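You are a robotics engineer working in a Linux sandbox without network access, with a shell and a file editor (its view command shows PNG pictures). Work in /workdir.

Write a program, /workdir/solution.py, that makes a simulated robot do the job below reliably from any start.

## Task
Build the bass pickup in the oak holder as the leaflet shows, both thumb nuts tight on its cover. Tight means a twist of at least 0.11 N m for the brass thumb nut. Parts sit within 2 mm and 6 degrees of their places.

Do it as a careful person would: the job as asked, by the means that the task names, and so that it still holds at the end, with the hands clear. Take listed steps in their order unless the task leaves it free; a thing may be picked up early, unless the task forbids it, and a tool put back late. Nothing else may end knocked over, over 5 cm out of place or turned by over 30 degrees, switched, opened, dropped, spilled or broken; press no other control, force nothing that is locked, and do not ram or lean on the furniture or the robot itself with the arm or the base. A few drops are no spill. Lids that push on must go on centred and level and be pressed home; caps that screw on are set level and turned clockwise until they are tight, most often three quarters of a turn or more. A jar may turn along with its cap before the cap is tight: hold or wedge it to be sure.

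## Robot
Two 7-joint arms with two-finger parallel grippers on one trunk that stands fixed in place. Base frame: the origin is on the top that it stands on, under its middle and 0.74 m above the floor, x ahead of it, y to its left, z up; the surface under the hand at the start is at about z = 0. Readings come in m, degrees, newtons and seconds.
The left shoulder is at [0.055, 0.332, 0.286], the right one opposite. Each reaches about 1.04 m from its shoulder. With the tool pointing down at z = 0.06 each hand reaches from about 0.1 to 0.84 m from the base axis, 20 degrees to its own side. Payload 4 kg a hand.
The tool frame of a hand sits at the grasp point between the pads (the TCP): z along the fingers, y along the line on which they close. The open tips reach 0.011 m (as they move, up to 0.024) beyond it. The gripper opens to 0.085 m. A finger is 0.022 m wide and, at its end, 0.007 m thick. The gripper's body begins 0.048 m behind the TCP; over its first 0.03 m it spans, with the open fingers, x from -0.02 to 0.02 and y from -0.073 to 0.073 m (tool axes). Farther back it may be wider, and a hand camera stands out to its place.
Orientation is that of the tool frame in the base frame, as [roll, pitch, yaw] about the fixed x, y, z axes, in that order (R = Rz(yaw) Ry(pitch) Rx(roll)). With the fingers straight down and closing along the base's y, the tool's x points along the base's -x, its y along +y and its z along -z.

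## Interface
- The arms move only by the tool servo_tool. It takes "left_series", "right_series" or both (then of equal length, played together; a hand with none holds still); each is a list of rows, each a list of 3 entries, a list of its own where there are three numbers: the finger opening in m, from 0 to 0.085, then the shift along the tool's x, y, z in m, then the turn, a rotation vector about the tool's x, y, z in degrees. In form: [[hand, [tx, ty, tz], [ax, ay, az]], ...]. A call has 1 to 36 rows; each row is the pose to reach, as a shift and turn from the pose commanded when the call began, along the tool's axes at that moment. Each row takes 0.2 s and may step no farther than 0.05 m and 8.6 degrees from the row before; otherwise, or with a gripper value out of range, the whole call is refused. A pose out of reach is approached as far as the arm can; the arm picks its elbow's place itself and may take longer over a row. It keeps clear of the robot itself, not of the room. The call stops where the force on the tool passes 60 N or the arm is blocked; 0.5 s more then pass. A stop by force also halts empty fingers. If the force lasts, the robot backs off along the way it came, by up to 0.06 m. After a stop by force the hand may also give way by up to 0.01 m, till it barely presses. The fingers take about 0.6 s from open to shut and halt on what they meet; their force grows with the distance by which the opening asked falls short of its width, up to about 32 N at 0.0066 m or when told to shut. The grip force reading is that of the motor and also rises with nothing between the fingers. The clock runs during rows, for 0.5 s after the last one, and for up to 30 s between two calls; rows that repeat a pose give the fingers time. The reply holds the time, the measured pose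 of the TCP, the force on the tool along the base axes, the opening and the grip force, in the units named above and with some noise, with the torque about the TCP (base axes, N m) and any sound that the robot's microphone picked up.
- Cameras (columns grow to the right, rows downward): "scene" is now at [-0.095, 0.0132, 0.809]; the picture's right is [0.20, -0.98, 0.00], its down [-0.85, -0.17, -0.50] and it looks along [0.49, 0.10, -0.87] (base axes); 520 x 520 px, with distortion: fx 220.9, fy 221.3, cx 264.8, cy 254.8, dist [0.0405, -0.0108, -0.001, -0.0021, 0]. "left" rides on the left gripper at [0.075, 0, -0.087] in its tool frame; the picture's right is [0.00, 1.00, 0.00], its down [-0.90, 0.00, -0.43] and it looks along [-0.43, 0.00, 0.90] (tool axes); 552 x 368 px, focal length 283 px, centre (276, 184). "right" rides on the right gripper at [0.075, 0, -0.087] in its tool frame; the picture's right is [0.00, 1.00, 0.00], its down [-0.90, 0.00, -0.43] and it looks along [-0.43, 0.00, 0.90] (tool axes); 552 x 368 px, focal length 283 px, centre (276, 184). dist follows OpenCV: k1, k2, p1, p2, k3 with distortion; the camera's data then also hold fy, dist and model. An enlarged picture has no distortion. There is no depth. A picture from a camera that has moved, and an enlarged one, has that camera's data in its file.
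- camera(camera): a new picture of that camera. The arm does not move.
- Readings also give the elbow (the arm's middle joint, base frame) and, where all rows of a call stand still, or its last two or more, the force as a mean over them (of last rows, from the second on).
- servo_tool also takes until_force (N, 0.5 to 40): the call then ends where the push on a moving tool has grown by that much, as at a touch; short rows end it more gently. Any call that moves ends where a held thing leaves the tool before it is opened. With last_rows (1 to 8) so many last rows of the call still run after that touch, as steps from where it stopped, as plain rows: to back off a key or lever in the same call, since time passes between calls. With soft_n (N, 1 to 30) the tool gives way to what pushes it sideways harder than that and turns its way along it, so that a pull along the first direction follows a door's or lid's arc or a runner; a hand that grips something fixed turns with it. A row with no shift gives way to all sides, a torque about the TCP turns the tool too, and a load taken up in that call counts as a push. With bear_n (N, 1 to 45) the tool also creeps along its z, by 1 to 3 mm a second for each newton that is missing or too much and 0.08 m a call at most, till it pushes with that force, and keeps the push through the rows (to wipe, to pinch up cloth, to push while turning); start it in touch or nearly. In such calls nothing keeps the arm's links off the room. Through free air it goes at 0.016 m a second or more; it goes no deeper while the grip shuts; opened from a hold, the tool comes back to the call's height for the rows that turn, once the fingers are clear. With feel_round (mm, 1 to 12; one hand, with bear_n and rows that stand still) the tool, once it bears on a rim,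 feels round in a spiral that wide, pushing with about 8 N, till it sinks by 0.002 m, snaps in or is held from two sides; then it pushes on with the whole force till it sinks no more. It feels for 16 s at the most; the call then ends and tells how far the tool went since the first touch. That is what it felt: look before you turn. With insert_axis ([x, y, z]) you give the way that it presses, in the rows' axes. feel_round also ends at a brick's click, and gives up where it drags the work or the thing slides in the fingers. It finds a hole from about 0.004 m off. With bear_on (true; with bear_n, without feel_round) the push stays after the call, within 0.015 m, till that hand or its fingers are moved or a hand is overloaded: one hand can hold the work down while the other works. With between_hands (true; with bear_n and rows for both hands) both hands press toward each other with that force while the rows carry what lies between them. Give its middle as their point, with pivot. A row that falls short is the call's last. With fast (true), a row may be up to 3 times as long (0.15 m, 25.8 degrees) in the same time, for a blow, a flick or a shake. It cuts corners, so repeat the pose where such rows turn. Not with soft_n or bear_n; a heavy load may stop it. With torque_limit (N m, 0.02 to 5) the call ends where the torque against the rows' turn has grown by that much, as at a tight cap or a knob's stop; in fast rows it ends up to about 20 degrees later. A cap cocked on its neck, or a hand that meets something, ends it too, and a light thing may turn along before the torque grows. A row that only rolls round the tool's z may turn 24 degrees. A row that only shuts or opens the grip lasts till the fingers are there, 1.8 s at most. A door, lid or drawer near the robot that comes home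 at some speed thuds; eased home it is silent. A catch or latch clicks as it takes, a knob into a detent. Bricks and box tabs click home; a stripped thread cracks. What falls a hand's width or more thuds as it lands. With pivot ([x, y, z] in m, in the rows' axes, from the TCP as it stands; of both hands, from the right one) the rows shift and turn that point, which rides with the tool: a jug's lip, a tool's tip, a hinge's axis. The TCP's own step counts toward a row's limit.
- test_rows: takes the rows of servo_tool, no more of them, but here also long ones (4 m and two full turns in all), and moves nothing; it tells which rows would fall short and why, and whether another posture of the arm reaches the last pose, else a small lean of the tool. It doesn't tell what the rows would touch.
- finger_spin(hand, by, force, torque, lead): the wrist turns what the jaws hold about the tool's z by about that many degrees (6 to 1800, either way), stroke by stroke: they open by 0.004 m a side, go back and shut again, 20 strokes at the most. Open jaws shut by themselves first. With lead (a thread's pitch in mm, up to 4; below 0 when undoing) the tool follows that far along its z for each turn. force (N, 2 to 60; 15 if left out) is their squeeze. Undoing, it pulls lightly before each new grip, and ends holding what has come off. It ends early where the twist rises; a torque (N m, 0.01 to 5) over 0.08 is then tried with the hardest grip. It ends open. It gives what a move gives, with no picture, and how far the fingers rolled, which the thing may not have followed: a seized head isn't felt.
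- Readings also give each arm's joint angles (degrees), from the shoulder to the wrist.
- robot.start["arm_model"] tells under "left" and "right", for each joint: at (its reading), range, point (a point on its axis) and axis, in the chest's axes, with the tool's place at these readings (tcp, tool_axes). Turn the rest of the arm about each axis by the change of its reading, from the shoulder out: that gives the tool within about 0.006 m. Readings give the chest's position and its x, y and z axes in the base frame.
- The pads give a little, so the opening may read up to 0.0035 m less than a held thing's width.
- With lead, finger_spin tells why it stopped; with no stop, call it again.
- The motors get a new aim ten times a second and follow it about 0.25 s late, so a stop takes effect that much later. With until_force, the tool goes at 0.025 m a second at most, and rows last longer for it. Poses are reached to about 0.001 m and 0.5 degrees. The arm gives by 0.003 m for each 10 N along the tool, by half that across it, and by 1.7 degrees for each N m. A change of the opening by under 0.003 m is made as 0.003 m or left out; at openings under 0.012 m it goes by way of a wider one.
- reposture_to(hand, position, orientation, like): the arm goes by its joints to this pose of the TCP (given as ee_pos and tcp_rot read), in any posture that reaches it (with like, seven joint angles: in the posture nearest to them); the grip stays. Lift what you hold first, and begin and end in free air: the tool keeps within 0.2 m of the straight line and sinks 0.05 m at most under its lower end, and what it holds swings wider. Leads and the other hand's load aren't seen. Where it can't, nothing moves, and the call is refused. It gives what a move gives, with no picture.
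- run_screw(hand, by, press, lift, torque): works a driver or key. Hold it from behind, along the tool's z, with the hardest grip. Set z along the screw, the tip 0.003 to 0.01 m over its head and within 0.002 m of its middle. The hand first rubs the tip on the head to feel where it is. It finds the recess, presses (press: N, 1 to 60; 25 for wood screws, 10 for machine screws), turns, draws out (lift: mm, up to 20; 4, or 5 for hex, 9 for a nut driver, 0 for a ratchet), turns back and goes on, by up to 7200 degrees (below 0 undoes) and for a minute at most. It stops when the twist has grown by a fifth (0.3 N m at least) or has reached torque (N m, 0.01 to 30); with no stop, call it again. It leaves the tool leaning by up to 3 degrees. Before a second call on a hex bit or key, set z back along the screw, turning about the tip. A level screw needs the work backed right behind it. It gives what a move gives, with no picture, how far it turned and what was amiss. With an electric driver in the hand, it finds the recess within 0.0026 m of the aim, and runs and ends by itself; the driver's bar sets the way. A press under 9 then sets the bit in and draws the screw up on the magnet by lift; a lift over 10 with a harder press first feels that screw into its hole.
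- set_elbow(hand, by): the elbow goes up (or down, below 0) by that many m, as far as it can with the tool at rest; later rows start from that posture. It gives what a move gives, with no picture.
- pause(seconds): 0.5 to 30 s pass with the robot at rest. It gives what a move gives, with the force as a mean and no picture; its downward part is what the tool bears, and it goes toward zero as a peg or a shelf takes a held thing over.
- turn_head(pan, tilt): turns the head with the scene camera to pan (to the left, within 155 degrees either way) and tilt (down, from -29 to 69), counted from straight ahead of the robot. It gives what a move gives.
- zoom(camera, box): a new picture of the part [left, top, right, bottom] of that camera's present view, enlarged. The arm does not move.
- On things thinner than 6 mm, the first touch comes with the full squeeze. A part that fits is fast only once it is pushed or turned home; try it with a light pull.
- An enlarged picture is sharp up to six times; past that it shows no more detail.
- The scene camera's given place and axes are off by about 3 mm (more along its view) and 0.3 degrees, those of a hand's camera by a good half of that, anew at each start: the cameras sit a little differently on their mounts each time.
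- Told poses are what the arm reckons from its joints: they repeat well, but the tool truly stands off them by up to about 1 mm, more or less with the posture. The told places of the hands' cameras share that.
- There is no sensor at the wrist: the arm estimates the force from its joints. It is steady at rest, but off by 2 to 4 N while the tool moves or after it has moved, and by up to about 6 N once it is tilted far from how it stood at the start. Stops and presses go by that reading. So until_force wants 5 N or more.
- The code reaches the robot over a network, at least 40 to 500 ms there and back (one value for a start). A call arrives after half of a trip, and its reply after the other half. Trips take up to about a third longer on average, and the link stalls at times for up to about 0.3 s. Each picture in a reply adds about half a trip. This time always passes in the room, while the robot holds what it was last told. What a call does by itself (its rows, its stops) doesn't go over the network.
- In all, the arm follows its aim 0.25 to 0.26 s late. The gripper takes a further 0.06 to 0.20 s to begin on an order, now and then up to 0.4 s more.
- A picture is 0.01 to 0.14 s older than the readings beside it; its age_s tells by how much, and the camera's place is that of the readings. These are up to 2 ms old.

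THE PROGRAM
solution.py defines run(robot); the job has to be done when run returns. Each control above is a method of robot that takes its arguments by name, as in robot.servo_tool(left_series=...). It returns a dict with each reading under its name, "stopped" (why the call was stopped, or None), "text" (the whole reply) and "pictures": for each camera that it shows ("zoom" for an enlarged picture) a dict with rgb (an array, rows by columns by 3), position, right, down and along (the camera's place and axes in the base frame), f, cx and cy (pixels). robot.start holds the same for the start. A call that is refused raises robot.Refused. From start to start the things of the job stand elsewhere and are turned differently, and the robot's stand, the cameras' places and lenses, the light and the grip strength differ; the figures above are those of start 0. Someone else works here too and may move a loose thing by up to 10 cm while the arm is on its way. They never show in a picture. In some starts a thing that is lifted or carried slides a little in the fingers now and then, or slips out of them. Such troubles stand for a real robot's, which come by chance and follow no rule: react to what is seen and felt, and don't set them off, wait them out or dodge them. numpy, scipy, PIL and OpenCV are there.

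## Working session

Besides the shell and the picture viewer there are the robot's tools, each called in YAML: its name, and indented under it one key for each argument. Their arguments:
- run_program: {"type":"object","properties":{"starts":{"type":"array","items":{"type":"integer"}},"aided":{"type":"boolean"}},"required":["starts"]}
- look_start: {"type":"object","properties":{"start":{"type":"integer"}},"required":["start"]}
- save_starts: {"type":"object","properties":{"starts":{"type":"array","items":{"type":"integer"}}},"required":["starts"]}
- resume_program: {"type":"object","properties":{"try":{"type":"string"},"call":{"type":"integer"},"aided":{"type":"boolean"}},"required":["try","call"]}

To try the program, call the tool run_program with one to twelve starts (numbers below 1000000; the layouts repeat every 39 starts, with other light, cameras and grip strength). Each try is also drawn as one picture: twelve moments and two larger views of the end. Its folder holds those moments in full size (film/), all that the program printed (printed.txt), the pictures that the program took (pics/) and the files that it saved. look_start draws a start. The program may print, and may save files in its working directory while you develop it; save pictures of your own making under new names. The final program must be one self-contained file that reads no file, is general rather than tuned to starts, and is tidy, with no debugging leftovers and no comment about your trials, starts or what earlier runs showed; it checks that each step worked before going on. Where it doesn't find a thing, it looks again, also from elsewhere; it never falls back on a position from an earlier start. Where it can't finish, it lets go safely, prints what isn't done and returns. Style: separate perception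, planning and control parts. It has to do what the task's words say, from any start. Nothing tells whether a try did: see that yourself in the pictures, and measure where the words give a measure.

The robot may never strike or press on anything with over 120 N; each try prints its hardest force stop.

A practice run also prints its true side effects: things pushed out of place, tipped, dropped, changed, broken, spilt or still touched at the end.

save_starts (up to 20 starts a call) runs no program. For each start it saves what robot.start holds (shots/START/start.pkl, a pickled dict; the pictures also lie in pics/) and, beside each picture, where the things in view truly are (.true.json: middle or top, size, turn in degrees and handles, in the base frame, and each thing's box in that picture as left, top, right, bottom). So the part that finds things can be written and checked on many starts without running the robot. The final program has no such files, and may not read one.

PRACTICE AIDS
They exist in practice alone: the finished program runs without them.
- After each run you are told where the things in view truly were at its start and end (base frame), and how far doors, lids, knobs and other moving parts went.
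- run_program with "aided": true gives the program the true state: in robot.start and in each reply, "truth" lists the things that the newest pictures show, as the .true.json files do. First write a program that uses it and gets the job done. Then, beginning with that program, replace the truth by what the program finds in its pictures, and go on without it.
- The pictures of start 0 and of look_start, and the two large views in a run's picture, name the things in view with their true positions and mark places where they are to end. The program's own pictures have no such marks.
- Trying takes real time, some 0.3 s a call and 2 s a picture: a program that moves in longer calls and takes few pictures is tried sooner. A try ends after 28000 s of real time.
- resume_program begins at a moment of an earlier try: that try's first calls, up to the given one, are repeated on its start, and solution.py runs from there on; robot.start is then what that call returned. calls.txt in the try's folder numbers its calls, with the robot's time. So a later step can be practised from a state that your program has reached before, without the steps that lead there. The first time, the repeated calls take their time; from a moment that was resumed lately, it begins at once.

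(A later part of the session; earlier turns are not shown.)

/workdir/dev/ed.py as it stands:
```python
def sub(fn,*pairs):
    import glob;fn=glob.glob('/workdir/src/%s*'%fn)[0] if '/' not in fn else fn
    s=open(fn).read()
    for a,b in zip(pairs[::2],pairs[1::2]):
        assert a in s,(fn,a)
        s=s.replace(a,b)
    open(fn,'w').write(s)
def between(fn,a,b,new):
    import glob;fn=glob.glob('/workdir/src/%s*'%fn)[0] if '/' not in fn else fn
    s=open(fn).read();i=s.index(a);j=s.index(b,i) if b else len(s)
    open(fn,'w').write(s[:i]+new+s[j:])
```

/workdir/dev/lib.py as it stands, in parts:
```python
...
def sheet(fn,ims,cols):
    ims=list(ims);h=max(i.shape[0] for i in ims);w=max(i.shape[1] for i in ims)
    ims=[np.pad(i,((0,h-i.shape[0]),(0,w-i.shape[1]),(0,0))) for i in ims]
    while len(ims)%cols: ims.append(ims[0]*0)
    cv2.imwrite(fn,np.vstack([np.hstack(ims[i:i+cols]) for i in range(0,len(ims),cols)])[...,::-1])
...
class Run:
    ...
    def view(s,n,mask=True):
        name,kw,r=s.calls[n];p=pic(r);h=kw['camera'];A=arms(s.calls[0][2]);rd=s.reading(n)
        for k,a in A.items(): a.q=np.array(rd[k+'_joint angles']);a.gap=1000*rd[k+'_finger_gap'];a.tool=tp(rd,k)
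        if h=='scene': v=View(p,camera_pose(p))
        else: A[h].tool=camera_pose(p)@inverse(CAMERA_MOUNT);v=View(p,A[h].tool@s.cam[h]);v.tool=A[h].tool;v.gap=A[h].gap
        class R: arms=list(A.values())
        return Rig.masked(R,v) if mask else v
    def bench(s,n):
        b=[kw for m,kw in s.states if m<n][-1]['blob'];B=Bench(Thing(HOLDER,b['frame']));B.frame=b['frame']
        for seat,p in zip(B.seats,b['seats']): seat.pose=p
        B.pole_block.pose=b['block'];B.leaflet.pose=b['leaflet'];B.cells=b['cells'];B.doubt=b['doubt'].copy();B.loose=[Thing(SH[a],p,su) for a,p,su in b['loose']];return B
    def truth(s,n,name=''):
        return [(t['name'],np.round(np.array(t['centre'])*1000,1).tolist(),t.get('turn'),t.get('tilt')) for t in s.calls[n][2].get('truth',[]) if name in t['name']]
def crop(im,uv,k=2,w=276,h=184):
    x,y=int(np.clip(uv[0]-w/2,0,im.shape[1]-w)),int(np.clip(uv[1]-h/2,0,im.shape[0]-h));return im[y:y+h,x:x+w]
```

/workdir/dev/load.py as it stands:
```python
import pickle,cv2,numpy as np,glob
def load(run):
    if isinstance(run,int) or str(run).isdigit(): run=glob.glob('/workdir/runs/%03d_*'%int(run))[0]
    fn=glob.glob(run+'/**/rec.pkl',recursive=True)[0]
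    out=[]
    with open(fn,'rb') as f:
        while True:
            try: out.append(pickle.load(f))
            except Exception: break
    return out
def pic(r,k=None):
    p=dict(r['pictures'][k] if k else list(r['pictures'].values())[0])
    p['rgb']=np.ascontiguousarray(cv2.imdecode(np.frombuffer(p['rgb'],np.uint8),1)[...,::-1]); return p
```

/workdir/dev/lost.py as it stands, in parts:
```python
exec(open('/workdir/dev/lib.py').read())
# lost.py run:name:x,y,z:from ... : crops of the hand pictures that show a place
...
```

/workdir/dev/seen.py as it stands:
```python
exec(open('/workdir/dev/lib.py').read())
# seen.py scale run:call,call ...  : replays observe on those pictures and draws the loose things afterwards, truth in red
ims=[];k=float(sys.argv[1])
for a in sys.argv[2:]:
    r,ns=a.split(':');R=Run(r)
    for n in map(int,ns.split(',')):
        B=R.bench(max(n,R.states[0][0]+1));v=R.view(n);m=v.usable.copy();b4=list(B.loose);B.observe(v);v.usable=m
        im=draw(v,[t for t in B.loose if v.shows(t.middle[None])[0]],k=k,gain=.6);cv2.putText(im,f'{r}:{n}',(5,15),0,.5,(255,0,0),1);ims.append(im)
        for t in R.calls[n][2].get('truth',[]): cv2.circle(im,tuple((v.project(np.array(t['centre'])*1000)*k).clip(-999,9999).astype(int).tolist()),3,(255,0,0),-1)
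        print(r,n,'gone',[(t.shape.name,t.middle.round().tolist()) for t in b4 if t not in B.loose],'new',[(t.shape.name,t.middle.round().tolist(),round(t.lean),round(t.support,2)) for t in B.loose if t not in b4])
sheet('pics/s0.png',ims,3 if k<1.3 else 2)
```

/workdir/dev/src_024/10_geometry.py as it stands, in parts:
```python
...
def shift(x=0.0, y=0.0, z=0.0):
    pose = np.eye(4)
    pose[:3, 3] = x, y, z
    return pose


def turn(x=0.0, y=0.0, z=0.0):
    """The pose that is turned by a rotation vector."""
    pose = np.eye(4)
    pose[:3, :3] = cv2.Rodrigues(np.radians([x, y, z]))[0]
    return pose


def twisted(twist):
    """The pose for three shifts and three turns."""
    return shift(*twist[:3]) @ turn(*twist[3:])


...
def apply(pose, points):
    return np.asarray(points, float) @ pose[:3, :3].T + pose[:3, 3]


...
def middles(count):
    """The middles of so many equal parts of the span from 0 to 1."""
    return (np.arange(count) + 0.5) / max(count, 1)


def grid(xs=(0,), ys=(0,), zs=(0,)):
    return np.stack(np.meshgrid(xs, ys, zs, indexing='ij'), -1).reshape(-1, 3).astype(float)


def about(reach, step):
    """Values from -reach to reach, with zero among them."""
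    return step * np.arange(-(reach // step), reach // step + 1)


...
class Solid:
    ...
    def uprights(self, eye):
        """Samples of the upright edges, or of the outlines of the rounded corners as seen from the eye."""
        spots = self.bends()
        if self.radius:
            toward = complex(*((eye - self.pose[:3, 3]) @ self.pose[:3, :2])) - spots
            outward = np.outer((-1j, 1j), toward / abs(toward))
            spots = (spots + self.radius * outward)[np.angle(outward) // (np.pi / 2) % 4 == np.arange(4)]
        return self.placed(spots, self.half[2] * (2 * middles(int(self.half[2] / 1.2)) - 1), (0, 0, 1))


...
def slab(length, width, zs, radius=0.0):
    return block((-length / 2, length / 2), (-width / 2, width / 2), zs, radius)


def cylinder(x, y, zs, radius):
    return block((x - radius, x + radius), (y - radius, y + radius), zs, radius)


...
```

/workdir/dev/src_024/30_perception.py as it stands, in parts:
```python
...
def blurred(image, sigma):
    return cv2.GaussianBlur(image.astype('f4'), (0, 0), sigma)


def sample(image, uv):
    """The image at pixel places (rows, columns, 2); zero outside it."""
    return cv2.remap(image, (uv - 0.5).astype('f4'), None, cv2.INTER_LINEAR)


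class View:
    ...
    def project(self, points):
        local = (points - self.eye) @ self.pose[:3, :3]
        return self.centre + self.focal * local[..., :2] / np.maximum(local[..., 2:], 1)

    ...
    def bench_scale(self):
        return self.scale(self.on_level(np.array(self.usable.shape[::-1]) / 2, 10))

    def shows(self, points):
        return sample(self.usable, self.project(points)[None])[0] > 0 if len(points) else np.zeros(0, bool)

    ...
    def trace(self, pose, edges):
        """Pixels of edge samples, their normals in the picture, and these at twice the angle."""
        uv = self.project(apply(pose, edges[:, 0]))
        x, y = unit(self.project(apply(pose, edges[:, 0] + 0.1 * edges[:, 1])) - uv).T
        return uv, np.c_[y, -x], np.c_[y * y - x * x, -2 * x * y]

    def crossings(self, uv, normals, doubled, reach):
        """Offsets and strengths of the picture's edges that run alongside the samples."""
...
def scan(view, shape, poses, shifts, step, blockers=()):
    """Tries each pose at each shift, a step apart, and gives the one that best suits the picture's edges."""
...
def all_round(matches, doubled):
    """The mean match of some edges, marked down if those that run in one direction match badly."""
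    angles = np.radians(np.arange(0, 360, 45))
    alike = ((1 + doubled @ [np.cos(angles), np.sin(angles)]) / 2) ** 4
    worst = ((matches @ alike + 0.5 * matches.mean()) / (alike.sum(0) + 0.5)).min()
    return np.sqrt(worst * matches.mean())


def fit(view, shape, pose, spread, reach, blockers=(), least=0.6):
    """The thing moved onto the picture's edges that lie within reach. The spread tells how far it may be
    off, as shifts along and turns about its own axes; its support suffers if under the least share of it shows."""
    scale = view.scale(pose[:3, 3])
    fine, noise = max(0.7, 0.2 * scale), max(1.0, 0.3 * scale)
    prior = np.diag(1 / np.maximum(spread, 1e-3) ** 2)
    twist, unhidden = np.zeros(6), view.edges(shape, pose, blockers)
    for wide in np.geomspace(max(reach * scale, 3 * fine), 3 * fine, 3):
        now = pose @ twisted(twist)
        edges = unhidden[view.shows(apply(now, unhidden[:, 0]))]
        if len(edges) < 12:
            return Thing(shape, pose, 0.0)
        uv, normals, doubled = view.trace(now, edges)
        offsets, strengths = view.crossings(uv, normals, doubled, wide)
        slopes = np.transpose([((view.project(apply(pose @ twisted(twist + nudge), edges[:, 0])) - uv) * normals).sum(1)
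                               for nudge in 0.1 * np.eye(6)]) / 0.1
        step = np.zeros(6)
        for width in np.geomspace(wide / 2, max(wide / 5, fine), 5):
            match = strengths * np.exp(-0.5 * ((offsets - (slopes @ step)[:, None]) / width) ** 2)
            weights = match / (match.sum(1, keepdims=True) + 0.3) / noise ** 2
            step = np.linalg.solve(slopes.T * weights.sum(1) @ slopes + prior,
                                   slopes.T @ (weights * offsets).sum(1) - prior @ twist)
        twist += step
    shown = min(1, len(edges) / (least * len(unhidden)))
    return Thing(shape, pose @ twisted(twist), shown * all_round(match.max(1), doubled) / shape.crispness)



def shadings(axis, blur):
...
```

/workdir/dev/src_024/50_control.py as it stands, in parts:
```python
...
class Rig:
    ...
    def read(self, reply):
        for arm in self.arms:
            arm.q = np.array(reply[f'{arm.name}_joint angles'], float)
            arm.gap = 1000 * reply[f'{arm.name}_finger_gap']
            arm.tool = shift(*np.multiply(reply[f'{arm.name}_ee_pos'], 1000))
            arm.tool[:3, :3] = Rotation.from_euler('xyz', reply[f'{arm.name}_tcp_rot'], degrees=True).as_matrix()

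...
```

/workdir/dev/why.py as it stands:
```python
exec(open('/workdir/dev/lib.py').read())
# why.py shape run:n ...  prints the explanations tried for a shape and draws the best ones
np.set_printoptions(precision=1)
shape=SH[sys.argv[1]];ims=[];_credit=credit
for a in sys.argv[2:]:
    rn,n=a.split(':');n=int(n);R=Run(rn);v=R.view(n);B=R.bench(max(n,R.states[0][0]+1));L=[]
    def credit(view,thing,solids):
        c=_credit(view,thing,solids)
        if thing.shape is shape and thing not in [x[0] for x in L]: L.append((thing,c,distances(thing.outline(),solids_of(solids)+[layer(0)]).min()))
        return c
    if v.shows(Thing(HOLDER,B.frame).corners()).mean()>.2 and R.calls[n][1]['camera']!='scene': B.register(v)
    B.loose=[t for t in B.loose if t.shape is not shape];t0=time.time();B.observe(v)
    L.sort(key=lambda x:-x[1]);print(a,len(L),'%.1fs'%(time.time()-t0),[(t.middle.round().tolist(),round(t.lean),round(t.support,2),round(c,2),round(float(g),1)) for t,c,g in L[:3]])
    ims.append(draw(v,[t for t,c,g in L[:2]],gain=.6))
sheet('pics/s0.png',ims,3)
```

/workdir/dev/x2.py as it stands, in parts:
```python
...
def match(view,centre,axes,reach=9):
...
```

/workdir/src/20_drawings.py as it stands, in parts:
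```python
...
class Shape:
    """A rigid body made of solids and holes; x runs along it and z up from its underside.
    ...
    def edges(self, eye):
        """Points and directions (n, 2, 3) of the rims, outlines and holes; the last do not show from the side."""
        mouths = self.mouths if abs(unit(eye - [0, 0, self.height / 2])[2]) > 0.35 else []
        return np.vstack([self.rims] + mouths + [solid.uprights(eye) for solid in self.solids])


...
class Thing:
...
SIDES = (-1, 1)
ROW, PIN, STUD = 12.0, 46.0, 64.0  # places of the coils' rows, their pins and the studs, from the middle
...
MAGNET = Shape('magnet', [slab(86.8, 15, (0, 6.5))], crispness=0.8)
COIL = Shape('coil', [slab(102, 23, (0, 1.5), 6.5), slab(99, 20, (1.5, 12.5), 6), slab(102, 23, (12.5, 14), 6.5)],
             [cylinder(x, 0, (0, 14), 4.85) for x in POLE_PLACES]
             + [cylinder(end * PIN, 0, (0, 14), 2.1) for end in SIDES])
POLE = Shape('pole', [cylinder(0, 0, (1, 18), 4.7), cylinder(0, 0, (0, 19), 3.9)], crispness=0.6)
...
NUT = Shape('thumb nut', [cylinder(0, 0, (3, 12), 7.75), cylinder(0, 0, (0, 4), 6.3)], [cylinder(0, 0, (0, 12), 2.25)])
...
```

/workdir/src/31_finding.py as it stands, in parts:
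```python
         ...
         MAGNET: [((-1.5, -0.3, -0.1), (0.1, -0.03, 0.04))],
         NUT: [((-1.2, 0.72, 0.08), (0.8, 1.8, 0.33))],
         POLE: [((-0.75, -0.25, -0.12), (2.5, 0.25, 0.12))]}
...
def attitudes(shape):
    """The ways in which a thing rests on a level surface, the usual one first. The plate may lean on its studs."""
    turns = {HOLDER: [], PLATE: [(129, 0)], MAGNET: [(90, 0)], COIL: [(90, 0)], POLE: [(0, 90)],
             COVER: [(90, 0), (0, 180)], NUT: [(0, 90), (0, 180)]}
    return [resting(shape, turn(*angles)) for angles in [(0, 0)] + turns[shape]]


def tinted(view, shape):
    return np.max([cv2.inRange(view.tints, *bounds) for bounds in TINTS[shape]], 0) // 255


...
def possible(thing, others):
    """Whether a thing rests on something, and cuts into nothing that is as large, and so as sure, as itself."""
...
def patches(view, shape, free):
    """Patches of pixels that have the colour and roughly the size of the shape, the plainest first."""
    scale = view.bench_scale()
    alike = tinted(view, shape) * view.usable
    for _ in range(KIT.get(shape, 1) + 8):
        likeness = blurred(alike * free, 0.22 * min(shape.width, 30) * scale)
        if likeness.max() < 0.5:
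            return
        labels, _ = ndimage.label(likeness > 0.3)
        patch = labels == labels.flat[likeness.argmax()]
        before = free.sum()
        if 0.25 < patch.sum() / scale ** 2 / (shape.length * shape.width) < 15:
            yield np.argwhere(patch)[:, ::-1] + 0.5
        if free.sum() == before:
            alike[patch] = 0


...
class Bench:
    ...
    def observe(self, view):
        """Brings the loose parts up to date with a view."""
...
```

View /workdir/pics/s0.png

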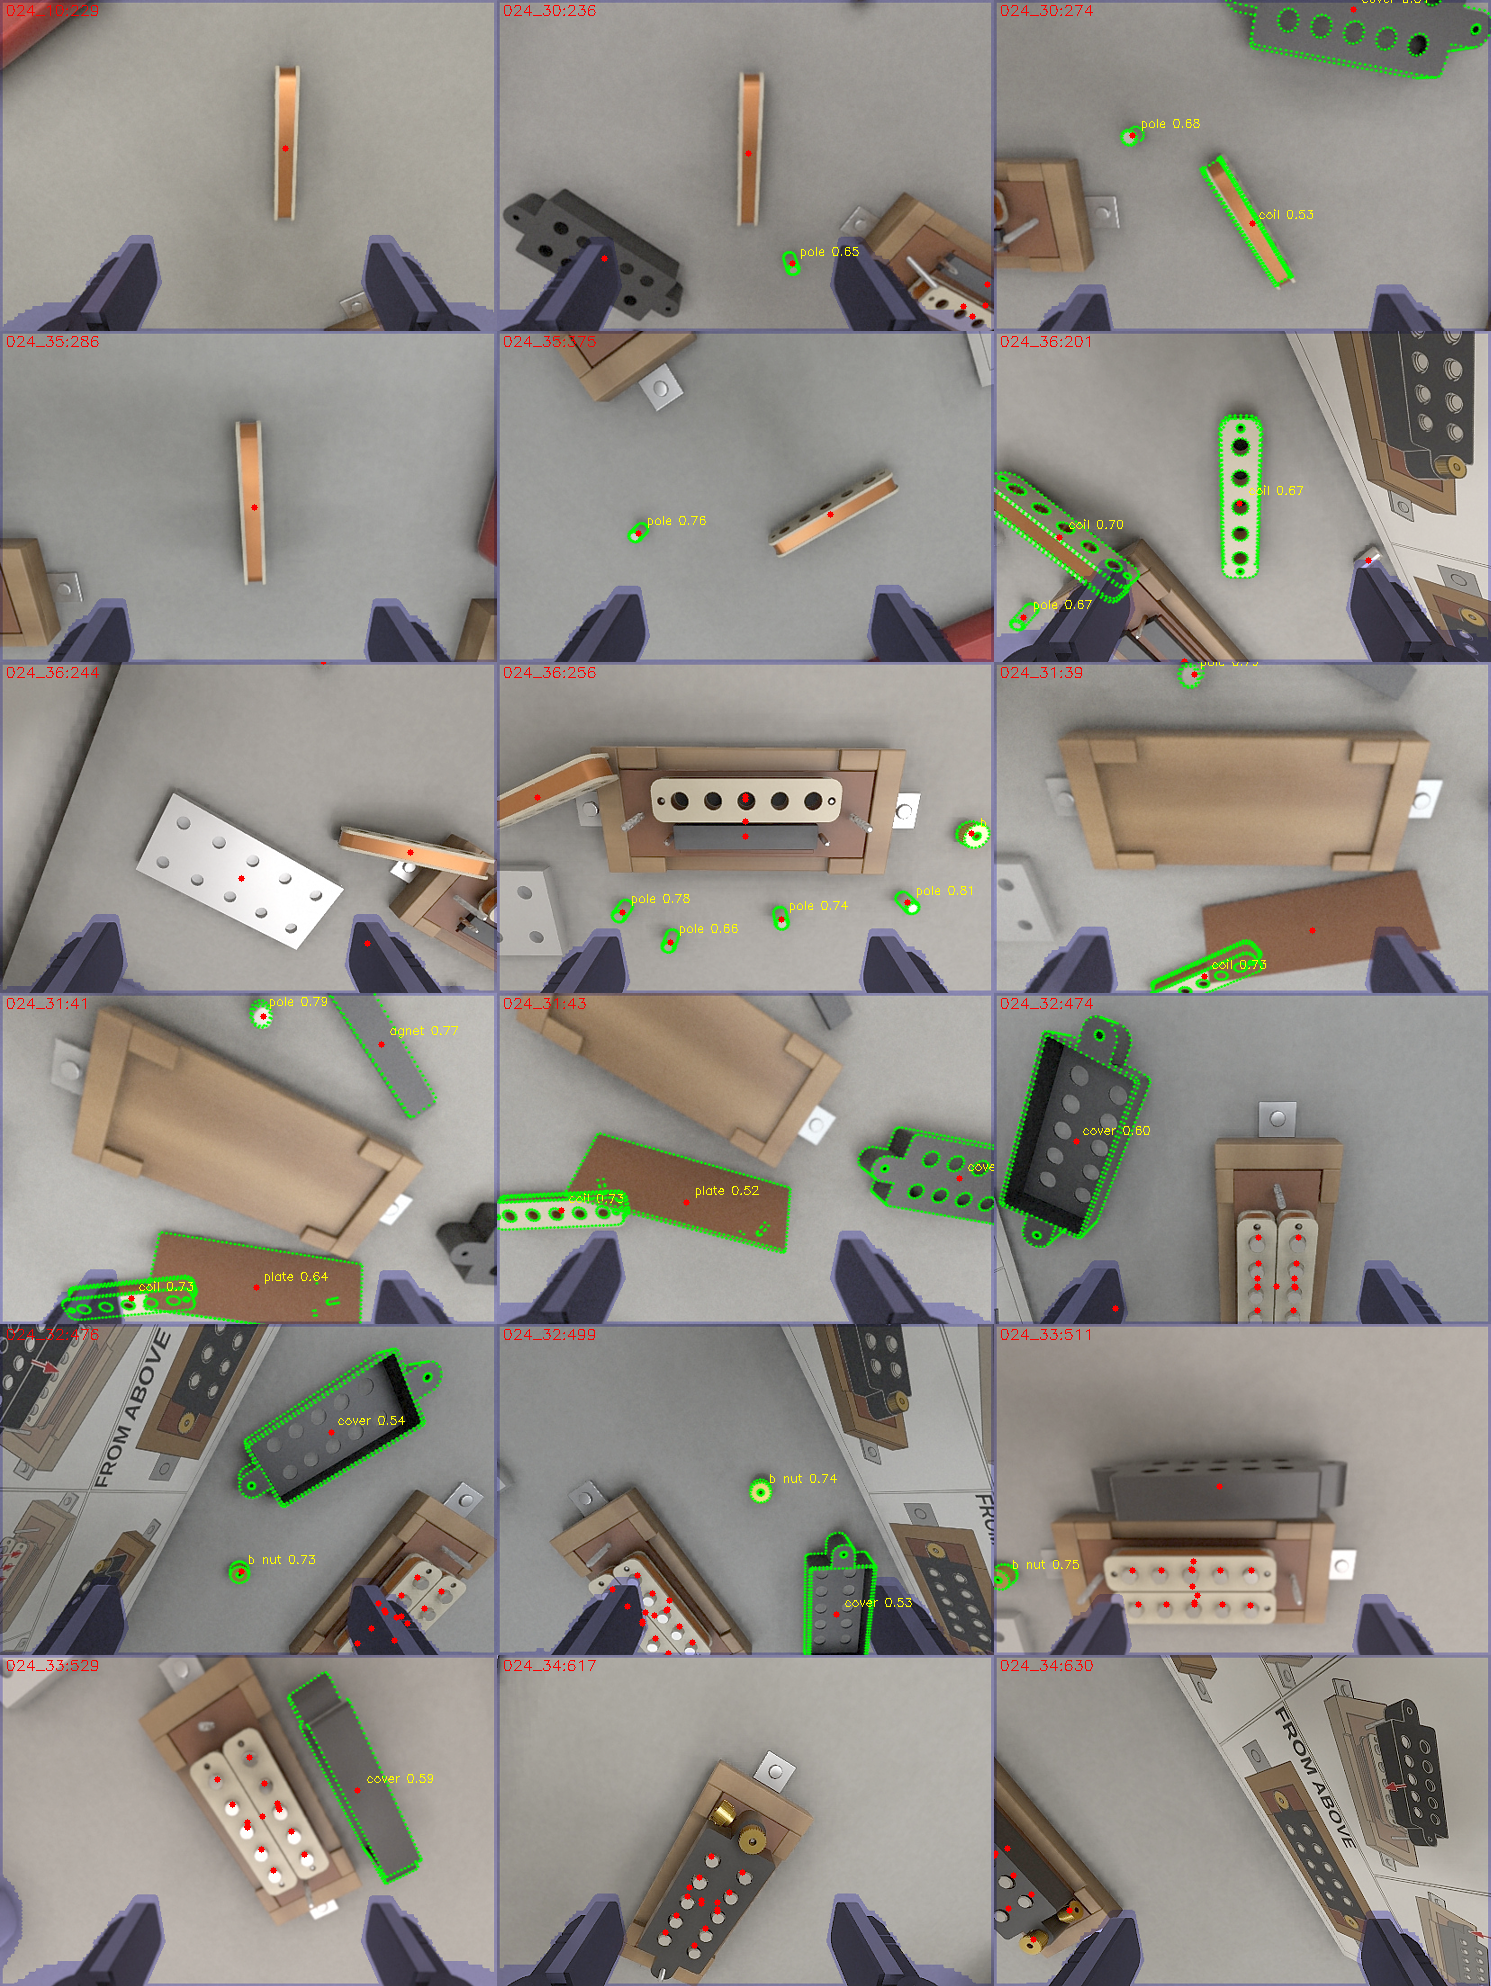

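```bash
cd /workdir; export OMP_NUM_THREADS=1 OPENBLAS_NUM_THREADS=1; sed -i 's/round(t.support,2),round(c,2)/round(float(t.support),2),round(float(c),2)/; s/^sheet(.*/sheet("pics\/s0.png",[cv2.resize(i,None,fx=.85,fy=.85,interpolation=cv2.INTER_AREA) for i in ims],3)/' dev/why.py; sed -i 's/round(t.support,2))/round(float(t.support),2))/' dev/seen.py; python3 dev/why.py coil 024_10:229 024_30:236 024_35:375 | cut -c1-300; cp pics/s0.png pics/s1.png;  python3 dev/why.py "thumb nut" 024_34:617 024_34:630 024_34:635| cut -c1-300; python3 -c "
import cv2,numpy as np;cv2.imwrite('pics/s0.png',np.vstack([cv2.imread('pics/s1.png'),cv2.imread('pics/s0.png')]))"
```

```text
024_10:229 7 2.5s [([322.0, -177.0, 11.0], 90, 0.41, 0.35, -0.1), ([319.0, -174.0, 7.0], 0, 0.15, 0.15, -0.0), ([315.0, -183.0, 43.0], 27, 0.13, 0.0, 13.7)]
024_30:236 7 3.2s [([332.0, -128.0, 12.0], 90, 0.4, 0.34, 0.0), ([331.0, -123.0, 7.0], 0, 0.2, 0.2, -0.0), ([330.0, -124.0, 27.0], 4, 0.16, 0.0, 17.3)]
024_35:375 7 3.0s [([395.0, -59.0, 11.0], 90, 0.39, 0.33, -0.0), ([397.0, -73.0, 7.0], 0, 0.12, 0.12, -0.0), ([401.0, -62.0, 31.0], 22, 0.13, 0.0, 15.6)]
024_34:617 0 0.2s []
024_34:630 8 0.3s [([338.0, 2.0, 22.0], 0, 0.06, 0.0, -5.9), ([352.0, 16.0, 27.0], 0, 0.13, 0.0, -2.2), ([349.0, 12.0, 24.0], 90, 0.44, 0.0, -2.5)]
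024_34:635 0 0.2s []
```

View /workdir/pics/s0.png

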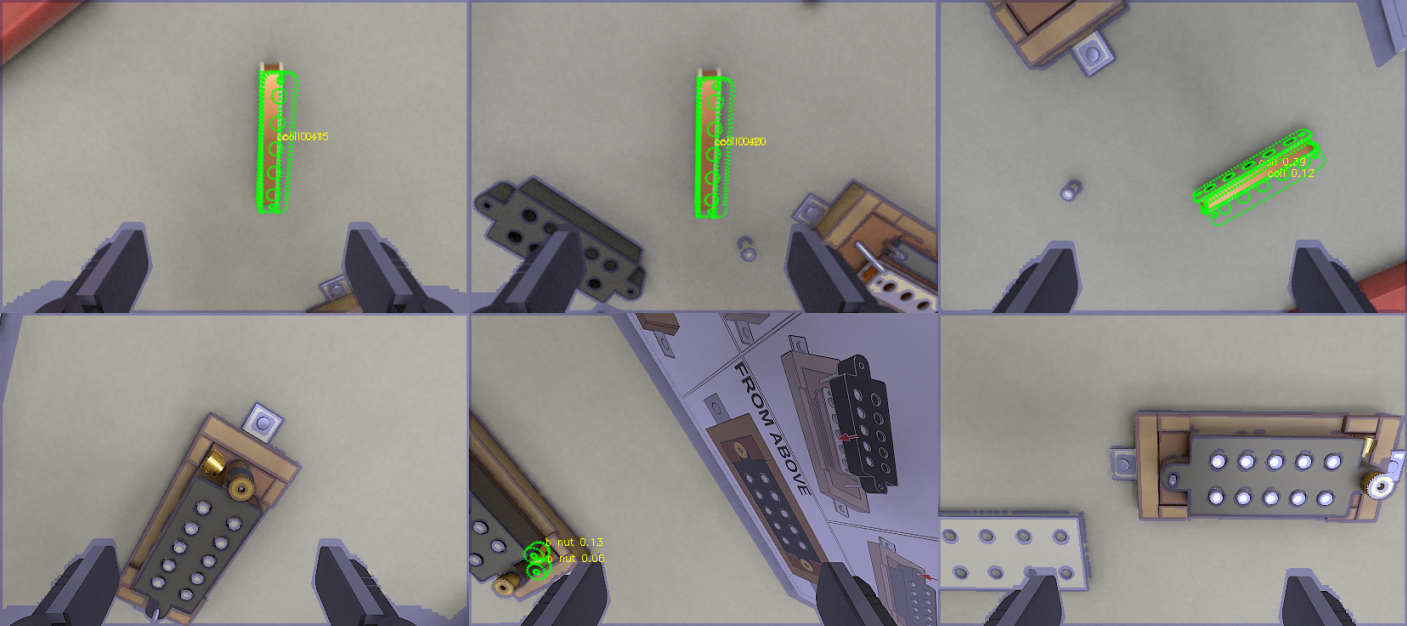

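```bash
cd /workdir; export OMP_NUM_THREADS=1 OPENBLAS_NUM_THREADS=1; cat > /tmp/t.py <<'EOF'
exec(open('/workdir/dev/lib.py').read())
ims=[]
for rn,n in (('024_10',229),('024_30',236),('024_35',375),('024_35',286)):
    R=Run(rn);v=R.view(n);c=[np.array(t[1]) for t in R.truth(n,'coil') if t[3]>80][0]
    P=scan(v,COIL,[shift(*c[:2])@turn(z=a)@attitudes(COIL)[1] for a in range(0,180,2)],grid(about(2,1),about(2,1)),1)
    t=fit(v,COIL,P,[1,1,1,.1,3,.1],1.5);print(c,t.middle,t.support)
    e=v.edges(COIL,t.pose);uv,nn,d=v.trace(t.pose,e);o,s=v.crossings(uv,nn,d,2);m=(s*np.exp(-.5*(o/.7)**2)).max(1)
    k=4;im=cv2.resize(v.rgb,None,fx=k,fy=k,interpolation=cv2.INTER_CUBIC)
    for u,mm in zip(uv*k,m): cv2.circle(im,tuple(u.astype(int).tolist()),2,(0,255,0) if mm>.4 else (255,0,0),-1)
    for end in (-1,1): ims.append(crop(im,v.project(apply(t.pose,[end*42,0,7]))*k,w=260,h=260))
sheet('pics/s0.png',ims,4)
EOF
python3 /tmp/t.py
```

```text
[ 320. -181.   11.] [ 321.8 -177.5    9.4] 0.43704468627610094
[ 328. -130.   11.] [ 331.5 -127.6   13.6] 0.4199169430272197
[395. -60.  11.] [395.1 -58.8  11.5] 0.3916972980177178
[395. -60.  11.] [394.9 -58.6   8.8] 0.35357963823859656
```

View /workdir/pics/s0.png

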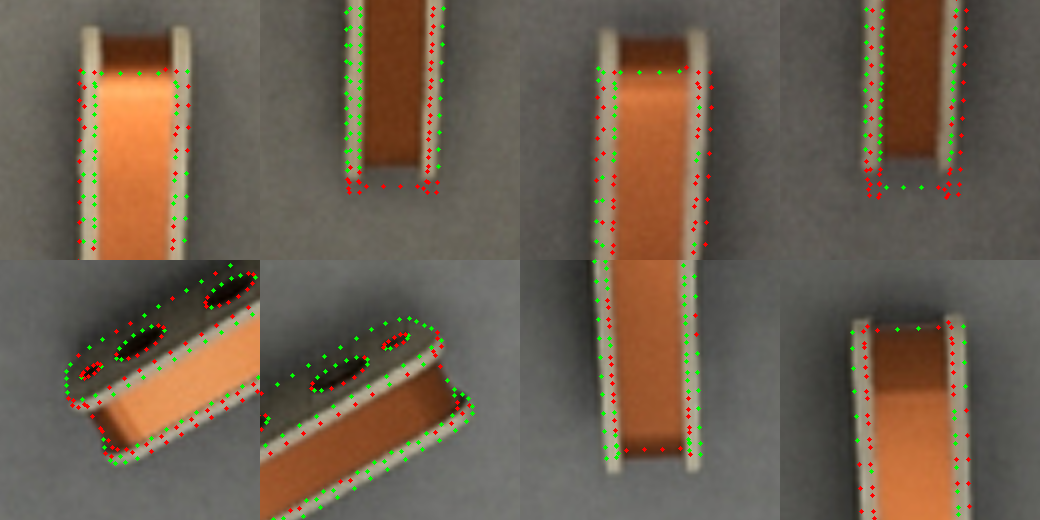

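```bash
cd /workdir; export OMP_NUM_THREADS=1 OPENBLAS_NUM_THREADS=1; cat > /tmp/t.py <<'EOF'
exec(open('/workdir/dev/lib.py').read())
np.set_printoptions(precision=2)
D=[]
for rn,n in (('024_10',229),('024_30',236),('024_35',375),('024_35',286),('024_35',296),('024_35',330),('024_30',274),('024_30',315)):
    R=Run(rn);v=R.view(n);c=[np.array(t[1]) for t in R.truth(n,'coil') if t[3]>80][0]
    P=scan(v,COIL,[shift(*c[:2])@turn(z=a)@attitudes(COIL)[1] for a in range(0,180,1)],grid(about(1,1),about(1,1)),1);D.append((v,P))
def mk(f=2.25,L=99,W=20,r=6,H=14):
    return Shape('coil',[slab(102,23,(0,f),6.5),slab(L,W,(f,H-f),r),slab(102,23,(H-f,H),6.5)],COIL.holes)
for kw in [dict(f=f) for f in (1.5,1.8,2,2.25,2.5)]+[dict(L=L) for L in (96,97,98,100)]+[dict(W=W) for W in (18,19,21,22)]+[dict(r=r) for r in (1,3,5,8)]+[dict(H=H) for H in (13.5,14.5)]:
    S=mk(**kw);s=np.array([fit(v,S,P,[1,.3,1,.1,3,.1],1).support for v,P in D]);print(kw,s,s.mean().round(3))
EOF
python3 /tmp/t.py
```

```text
{'f': 1.5} [0.11 0.41 0.39 0.38 0.5  0.35 0.27 0.33] 0.344
{'f': 1.8} [0.16 0.56 0.45 0.54 0.55 0.4  0.29 0.3 ] 0.404
{'f': 2} [0.33 0.61 0.47 0.58 0.57 0.41 0.29 0.28] 0.444
{'f': 2.25} [0.6  0.61 0.46 0.62 0.59 0.41 0.33 0.25] 0.483
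{'f': 2.5} [0.55 0.59 0.42 0.44 0.58 0.4  0.31 0.24] 0.44
{'L': 96} [0.42 0.47 0.43 0.41 0.44 0.28 0.33 0.27] 0.382
{'L': 97} [0.45 0.46 0.42 0.44 0.46 0.28 0.33 0.26] 0.387
{'L': 98} [0.41 0.45 0.43 0.51 0.5  0.31 0.31 0.26] 0.396
{'L': 100} [0.18 0.6  0.46 0.61 0.6  0.45 0.31 0.25] 0.432
{'W': 18} [0.56 0.54 0.44 0.6  0.57 0.34 0.28 0.24] 0.446
{'W': 19} [0.6  0.58 0.44 0.61 0.58 0.38 0.3  0.23] 0.464
{'W': 21} [0.25 0.63 0.47 0.63 0.61 0.44 0.25 0.25] 0.44
{'W': 22} [0.18 0.63 0.48 0.63 0.63 0.47 0.27 0.25] 0.441
{'r': 1} [0.34 0.18 0.48 0.55 0.59 0.47 0.32 0.22] 0.395
{'r': 3} [0.18 0.18 0.46 0.55 0.58 0.41 0.31 0.24] 0.364
{'r': 5} [0.18 0.63 0.46 0.62 0.6  0.43 0.31 0.25] 0.434
{'r': 8} [0.54 0.48 0.45 0.6  0.55 0.32 0.25 0.25] 0.429
{'H': 13.5} [0.6  0.6  0.4  0.42 0.58 0.37 0.29 0.23] 0.436
{'H': 14.5} [0.4  0.58 0.45 0.56 0.52 0.38 0.24 0.28] 0.426
```

```bash
cd /workdir; export OMP_NUM_THREADS=1 OPENBLAS_NUM_THREADS=1; cat > /tmp/e.py <<'EOF'
exec(open('/workdir/dev/ed.py').read())
sub('20',"slab(102, 23, (0, 1.5), 6.5), slab(99, 20, (1.5, 12.5), 6), slab(102, 23, (12.5, 14), 6.5)","slab(102, 23, (0, 2.25), 6.5), slab(99.4, 20.6, (2.25, 11.75), 5.5), slab(102, 23, (11.75, 14), 6.5)",
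"[cylinder(end * PIN, 0, (0, 14), 2.1) for end in SIDES])","[cylinder(end * PIN, 0, (0, 14), 2.1) for end in SIDES], crispness=0.9)")
EOF
python3 /tmp/e.py; python3 dev/seen.py 0.5 024_10:229 024_30:236,274,315 024_35:286,296,330,375 024_36:201,238,244,256 | cut -c1-260;  cat > /tmp/t.py <<'EOF'
exec(open('/workdir/dev/lib.py').read())
R=Run('024_34');ims=[]
_p=patches;_c=credit
def credit(view,thing,o):
    c=_c(view,thing,o)
    if thing.shape is NUT: print('   ',thing.middle,round(thing.lean),round(thing.support,2),round(c,2),possible(thing,o))
    return c
def patches(view,shape,free):
    if shape is NUT:
        a=tinted(view,shape);sc=view.bench_scale();uv=view.project(np.array([353,14,28.]));x,y=uv.astype(int)
        print('likeness',[blurred(m,.22*15.5*sc)[y-15:y+15,x-15:x+15].max().round(2) for m in (a,a*view.usable,a*view.usable*free)])
        for im in (view.rgb,np.dstack([a*255,view.usable*100,free*100])): ims.append(cv2.resize(crop(im,uv,w=90,h=90),None,fx=2.5,fy=2.5))
    return _p(view,shape,free)
for n in (617,630,635):
    v=R.view(n);B=R.bench(n);B.observe(v)
print([ (n,R.calls[n][1]['camera']) for n in R.calls if n>612 and R.calls[n][0]=='zoom'][:30])
sheet('pics/s0.png',ims,6)
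EOF
python3 /tmp/t.py
```

```text
024_10 229 gone [] new [('coil', [322.0, -177.0, 12.0], 88, 0.76)]
024_30 236 gone [] new [('coil', [332.0, -128.0, 12.0], 88, 0.78)]
024_30 274 gone [('pole', [368.0, -109.0, 5.0])] new []
024_30 315 gone [('pole', [327.0, -128.0, 5.0]), ('pole', [343.0, -122.0, 5.0])] new []
024_35 286 gone [] new [('coil', [387.0, -59.0, 15.0], 89, 0.62)]
024_35 296 gone [] new []
024_35 330 gone [] new [('coil', [395.0, -59.0, 12.0], 90, 0.5)]
024_35 375 gone [] new []
024_36 201 gone [] new [('coil', [346.0, 200.0, 24.0], 84, 0.88)]
024_36 238 gone [] new [('coil', [345.0, 206.0, 24.0], 87, 0.56)]
024_36 244 gone [] new [('coil', [344.0, 199.0, 20.0], 78, 0.55)]
024_36 256 gone [] new []
likeness [np.float32(0.51), np.float32(0.49), np.float32(0.49)]
likeness [np.float32(0.62), np.float32(0.62), np.float32(0.62)]
    [337.9   2.2  22. ] 0 0.06 0.0 False
    [351.7  16.2  27. ] 0 0.13 0.0 True
    [348.7  12.   23.6] 90 0.44 0.0 False
    [353.   12.9  28.6] 90 0.45 0.0 True
    [345.6  14.2  22. ] 0 0.16 0.0 False
    [349.8  15.3  27. ] 0 0.14 0.0 True
    [337.9   2.2  22. ] 0 0.06 0.0 False
    [351.7  16.2  27. ] 0 0.13 0.0 True
    [348.7  12.   23.6] 90 0.44 0.0 False
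    [353.   12.9  28.6] 90 0.45 0.0 True
    [345.6  14.2  22. ] 0 0.16 0.0 False
    [349.8  15.3  27. ] 0 0.14 0.0 True
    [353.1  13.1  28.6] 88 0.42 0.0 True
    [349.   12.1  23.7] 88 0.43 0.0 False
likeness [np.float32(0.24), np.float32(0.04), np.float32(0.04)]
[(617, 'left'), (619, 'left'), (621, 'left'), (623, 'left'), (625, 'left'), (627, 'left'), (630, 'left'), (631, 'left'), (633, 'left'), (635, 'left'), (637, 'left'), (639, 'left'), (641, 'left'), (643, 'left'), (645, 'left'), (647, 'left'), (649, 'left'), (650, 'left'), (652, 'left'), (654, 'left'), (656, 'left'), (658, 'left'), (660, 'left'), (662, 'left'), (664, 'left'), (666, 'left'), (667, 'left'), (669, 'left'), (671, 'left'), (673, 'left')]
```

View /workdir/pics/s0.png

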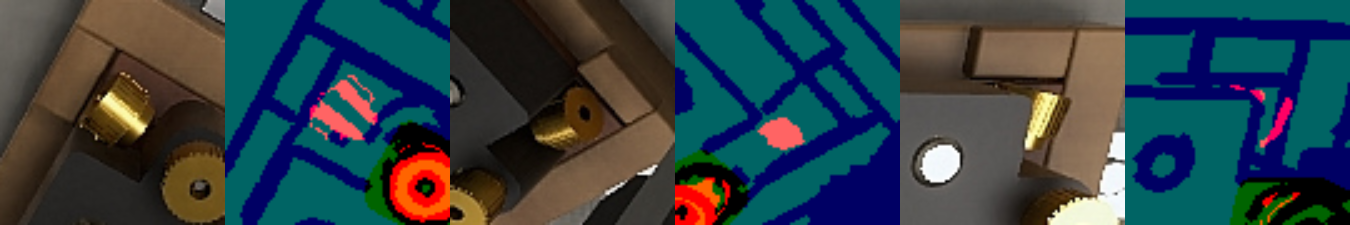

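```bash
cd /workdir; export OMP_NUM_THREADS=1 OPENBLAS_NUM_THREADS=1; python3 dev/why.py coil 024_30:274 024_30:315 024_35:296 024_35:375 024_36:256 | cut -c1-230;  cat > /tmp/t.py <<'EOF'
exec(open('/workdir/dev/lib.py').read())
np.set_printoptions(precision=2)
R=Run('024_34')
for n in (617,630):
    v=R.view(n);c=np.array([353,13,28.6]);t=sample(v.tints,v.project(c+grid(about(4,1),about(4,1),about(4,1)))[None])[0]
    t=t[np.argsort(t[:,0])];print(n,[np.median(p,0).round(2).tolist() for p in np.array_split(t.astype(float),8)])
EOF
python3 /tmp/t.py
```

```text
024_30:274 7 4.8s [([330.0, -128.0, 12.0], 90, 0.33, 0.27, -2.1), ([315.0, -128.0, 7.0], 0, 0.13, 0.13, -2.2), ([324.0, -125.0, 22.0], 11, 0.17, 0.06, -2.1)]
024_30:315 7 4.3s [([329.0, -130.0, 26.0], 80, 0.43, 0.32, -1.4), ([331.0, -128.0, 12.0], 90, 0.28, 0.22, -1.1), ([326.0, -122.0, 7.0], 0, 0.18, 0.18, -1.3)]
024_35:296 7 4.2s [([394.0, -57.0, 12.0], 90, 0.44, 0.38, 0.0), ([382.0, -46.0, 7.0], 0, 0.08, 0.08, -0.0), ([400.0, -56.0, 37.0], 17, 0.13, 0.0, 25.5)]
024_35:375 7 3.1s [([399.0, -59.0, 12.0], 90, 0.23, 0.17, 0.0), ([397.0, -72.0, 7.0], 0, 0.14, 0.14, -0.0), ([399.0, -63.0, 30.0], 21, 0.14, 0.0, 17.5)]
024_36:256 7 4.9s [([345.0, 204.0, 22.0], 88, 0.45, 0.39, -1.3), ([342.0, 213.0, 12.0], 90, 0.34, 0.28, -2.6), ([349.0, 182.0, 27.0], 30, 0.12, 0.01, -3.1)]
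617 [[-0.82, 1.27, 0.31], [-0.59, 1.31, 0.28], [-0.4, 1.22, 0.25], [-0.17, 1.05, 0.21], [0.07, 0.84, 0.15], [0.29, 0.63, 0.1], [0.47, 0.47, 0.05], [0.56, 0.38, 0.02]]
630 [[-1.86, 0.59, 0.27], [-1.46, 0.9, 0.31], [-1.12, 1.13, 0.37], [-0.89, 1.31, 0.4], [-0.79, 1.49, 0.43], [-0.76, 1.58, 0.43], [-0.53, 1.2, 0.28], [0.05, 0.88, 0.2]]
```

View /workdir/pics/s0.png

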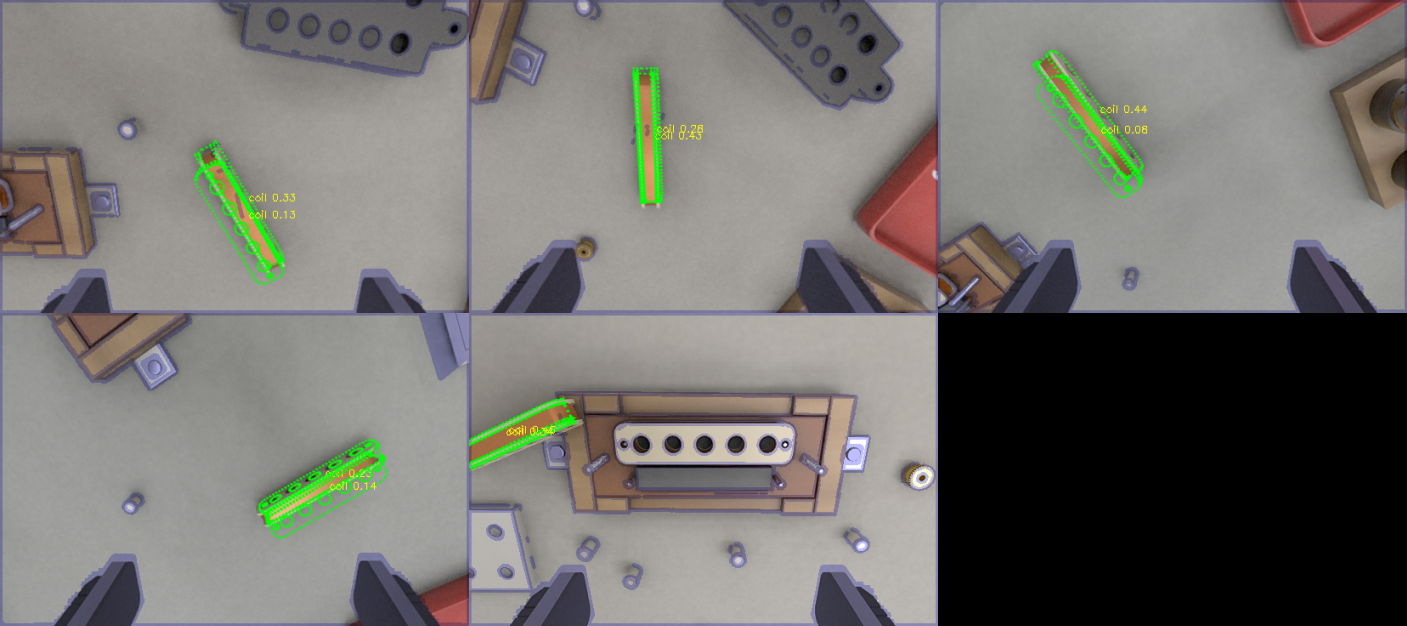

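```bash
cd /workdir; export OMP_NUM_THREADS=1 OPENBLAS_NUM_THREADS=1; cat dev/evalfind.py; cat > /tmp/e.py <<'EOF'
exec(open('/workdir/dev/ed.py').read())
sub('10',"middles(int(self.half[2] / 1.2))","middles(round(self.half[2] / 1.2))")
sub('30',"""    return Thing(shape, pose @ twisted(twist), shown * all_round(match.max(1), doubled) / shape.crispness)


""","""    crispness = shape.crispness * (0.75 if Thing(shape, pose).on_edge else 1)  # on its edge, its ends hardly show
    return Thing(shape, pose @ twisted(twist), shown * all_round(match.max(1), doubled) / crispness)

""")
sub('31',"NUT: [((-1.2, 0.72, 0.08), (0.8, 1.8, 0.33))],","NUT: [((-1.2, 0.72, 0.08), (0.8, 1.8, 0.33)), ((0.1, 0.45, 0.0), (1.5, 0.9, 0.12)), ((-1.6, 1.3, 0.2), (0.0, 2.0, 0.46))],")
EOF
python3 /tmp/e.py; python3 dev/seen.py 0.5 024_10:229 024_30:236,274,315 024_35:286,296,330,375 024_36:201,238,244,256 024_33:511,529 024_34:617,630| cut -c1-260
```

```text
exec(open('/workdir/dev/lib.py').read())
import multiprocessing as mp, collections
cv2.setNumThreads(1)
TN={'pickup base plate':'base plate','bar magnet':'magnet','wound coil':'coil','steel pole':'pole','pickup cover':'cover','brass thumb nut':'thumb nut'}
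def cases(R,every=1):
    last=None;out=[]
    for n,(c,kw,r) in R.calls.items():
        if c!='zoom' or n<13 or 'truth' not in r: continue
        h=kw['camera'];p=r['pictures']['zoom']
        if h!='scene' and R.reading(n)[h+'_finger_gap']<.08: continue
        key=np.r_[np.array(p['position'])*1000,np.array(p['along'])*200]
        if h!='scene' and any(norm(key-k)<6 for k,_ in out[-12:]): continue
        out.append((key,n))
    return [n for _,n in out][::every]
def one(rn):
    R=Run(rn);res=[]
    allt=[(n,TN[t['name']],np.array(t['centre'])*1000) for n,(c,kw,r) in R.calls.items() if c=='zoom' for t in r.get('truth',[]) if t['name'] in TN]
    for n in cases(R,EVERY):
        v=R.view(n);B=R.bench(max(n,R.states[0][0]+1));old=B.loose
        B.loose=[t for t in old if not t.shape.round and not v.shows(t.corners(3)).all()];kept=list(B.loose)
        ok=v.usable&v.beside(B.leaflet.solids+HEAD_POST[:3]);t0=time.process_time()
        if R.calls[n][1]['camera']=='scene':
            B.frame=settle(v,Thing(HOLDER,B.frame),6,1).pose if v.shows(Thing(HOLDER,B.frame).corners()).mean()>.4 else B.frame
        else: B.register(v) if v.shows(Thing(HOLDER,B.frame).corners()).mean()>.4 else 0
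        B.observe(v);dt=time.process_time()-t0;seen=[t for t in B.loose if t not in kept]
        tr=[(TN[t['name']],np.array(t['centre'])*1000,t) for t in R.calls[n][2]['truth'] if t['name'] in TN]
        for name,c,t in tr:
            if norm((c-B.frame[:3,3])[:2]/[22,75])<1 and t['tilt']==0 and c[2]>15: continue
            T=Thing(SH[name],shift(*c)@turn(z=t['yaw'])@shift(z=-SH[name].height/2))
            if not (sample(ok,v.project(T.corners(1))[None])>0).all() or any(k.shape.name==name and norm(k.middle-c)<15 for k in kept): continue
            m=min((s for s in seen if s.shape.name==name),key=lambda s:norm(s.middle-c),default=None)
            hit=m is not None and norm(m.middle-c)<(14 if R.calls[n][1]['camera']=='scene' else 5)
            if hit and SH[name].round and (m.pose[2,2]>.7)!=(t['tilt']<45 or t['tilt']>135): hit=False
            res.append((rn,n,name,'hit' if hit else 'miss',v.scale(c),m.support if hit else 0,c,R.calls[n][1]['camera']=='scene',t['tilt'],norm((m.middle-c)[:2]) if hit else 0))
        for s in seen:
            if not any(nm==s.shape.name and norm(c-s.middle)<15 for k,nm,c in allt): res.append((rn,n,s.shape.name,'false',v.scale(s.middle),s.support,s.middle,R.calls[n][1]['camera']=='scene',0,0))
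        res.append((rn,n,'view','time',dt,0,0,0,0,0))
    return res
EVERY=int(sys.argv[1]);RUNS=sys.argv[2:] or ['014_1','014_3','014_4','015_0','015_1','015_3','015_4','015_5','015_7']
if __name__=='__main__':
    res=sum(mp.Pool(2).map(one,RUNS,1),[]);pickle.dump(res,open('/tmp/res.pkl','wb'))
    T=[r[4] for r in res if r[3]=='time'];print('views',len(T),'cpu %.2f max %.2f'%(np.mean(T),max(T)))
    for name in TN.values():
        o=name.ljust(10)
        for lab,f in (('scene',lambda r:r[7]),('far',lambda r:not r[7] and r[4]<2),('near',lambda r:not r[7] and r[4]>=2)):
            x=[r for r in res if r[2]==name and f(r)];h=[r[5] for r in x if r[3]=='hit'];fp=[r[5] for r in x if r[3]=='false']
            o+=' | %s %d/%d s%.2f/%.2f fp%d(%.2f)'%(lab,len(h),len(h)+sum(r[3]=='miss' for r in x),np.percentile(h or [0],10),np.median(h or [0]),len(fp),max(fp or [0]))
        print(o)
024_10 229 gone [] new [('coil', [322.0, -178.0, 11.0], 90, 0.87)]
024_30 236 gone [] new [('coil', [328.0, -130.0, 12.0], 88, 0.96)]
024_30 274 gone [('pole', [325.0, -129.0, 5.0]), ('pole', [368.0, -109.0, 5.0])] new [('coil', [327.0, -130.0, 12.0], 90, 0.49)]
024_30 315 gone [('pole', [327.0, -128.0, 5.0]), ('pole', [343.0, -122.0, 5.0])] new [('coil', [329.0, -130.0, 26.0], 81, 0.68)]
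024_35 286 gone [] new [('coil', [395.0, -59.0, 12.0], 90, 0.85)]
024_35 296 gone [] new [('coil', [394.0, -58.0, 12.0], 90, 0.9)]
024_35 330 gone [] new [('coil', [398.0, -59.0, 11.0], 90, 0.48)]
024_35 375 gone [] new [('coil', [395.0, -59.0, 12.0], 90, 0.7)]
024_36 201 gone [] new [('coil', [346.0, 200.0, 24.0], 84, 1.15)]
024_36 238 gone [] new [('coil', [347.0, 201.0, 24.0], 87, 0.89)]
024_36 244 gone [] new []
024_36 256 gone [] new [('coil', [346.0, 201.0, 23.0], 87, 0.87)]
024_33 511 gone [] new [('cover', [397.0, 258.0, 28.0], 90, 0.57)]
024_33 529 gone [] new [('cover', [397.0, 259.0, 26.0], 89, 0.79)]
024_34 617 gone [] new []
024_34 630 gone [] new []
```

```bash
cd /workdir; export OMP_NUM_THREADS=1 OPENBLAS_NUM_THREADS=1; sed -i 's/(0.75 if Thing(shape, pose).on_edge/(0.8 if Thing(shape, pose).on_edge/' src/30_perception.py; cat > /tmp/t.py <<'EOF'
exec(open('/workdir/dev/lib.py').read())
R=Run('024_34');ims=[]
_c=credit
def credit(view,thing,o):
    c=_c(view,thing,o)
    if thing.shape is NUT and thing.support>.3: print('   ',thing.middle,round(thing.lean),round(thing.support,2),round(c,2),possible(thing,o))
    return c
for n in [n for n in R.calls if n>612 and R.calls[n][0]=='zoom'][:44]:
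    v=R.view(n)
    if v.shows(np.array([[353,13,28.]]))[0]:
        B=R.bench(n);B.observe(v);print(n,v.eye,[(t.middle,round(t.lean)) for t in B.loose if t.shape is NUT])
EOF
python3 /tmp/t.py | awk '!s[$0]++' | cut -c1-120 | head -50
```

```text
617 [375.8 -36.9 223.6] []
623 [548.5 103.3 250.3] []
    [348.7  12.   23.6] 90 0.44 0.0 False
    [353.   13.   28.6] 90 0.42 0.31 True
    [348.9  12.2  23.7] 89 0.42 0.0 False
    [353.2  13.2  28.5] 88 0.39 0.28 True
630 [548.8  54.4 249.9] []
635 [389.7 137.  249. ] []
649 [271.3  88.6 249.9] []
654 [390.9 135.6 250.9] []
662 [ 399.9 -104.3  250.2] []
671 [388.6 135.7 247.2] []
681 [549.9 -16.9 250. ] []
694 [382.2 164.7 249.1] []
```

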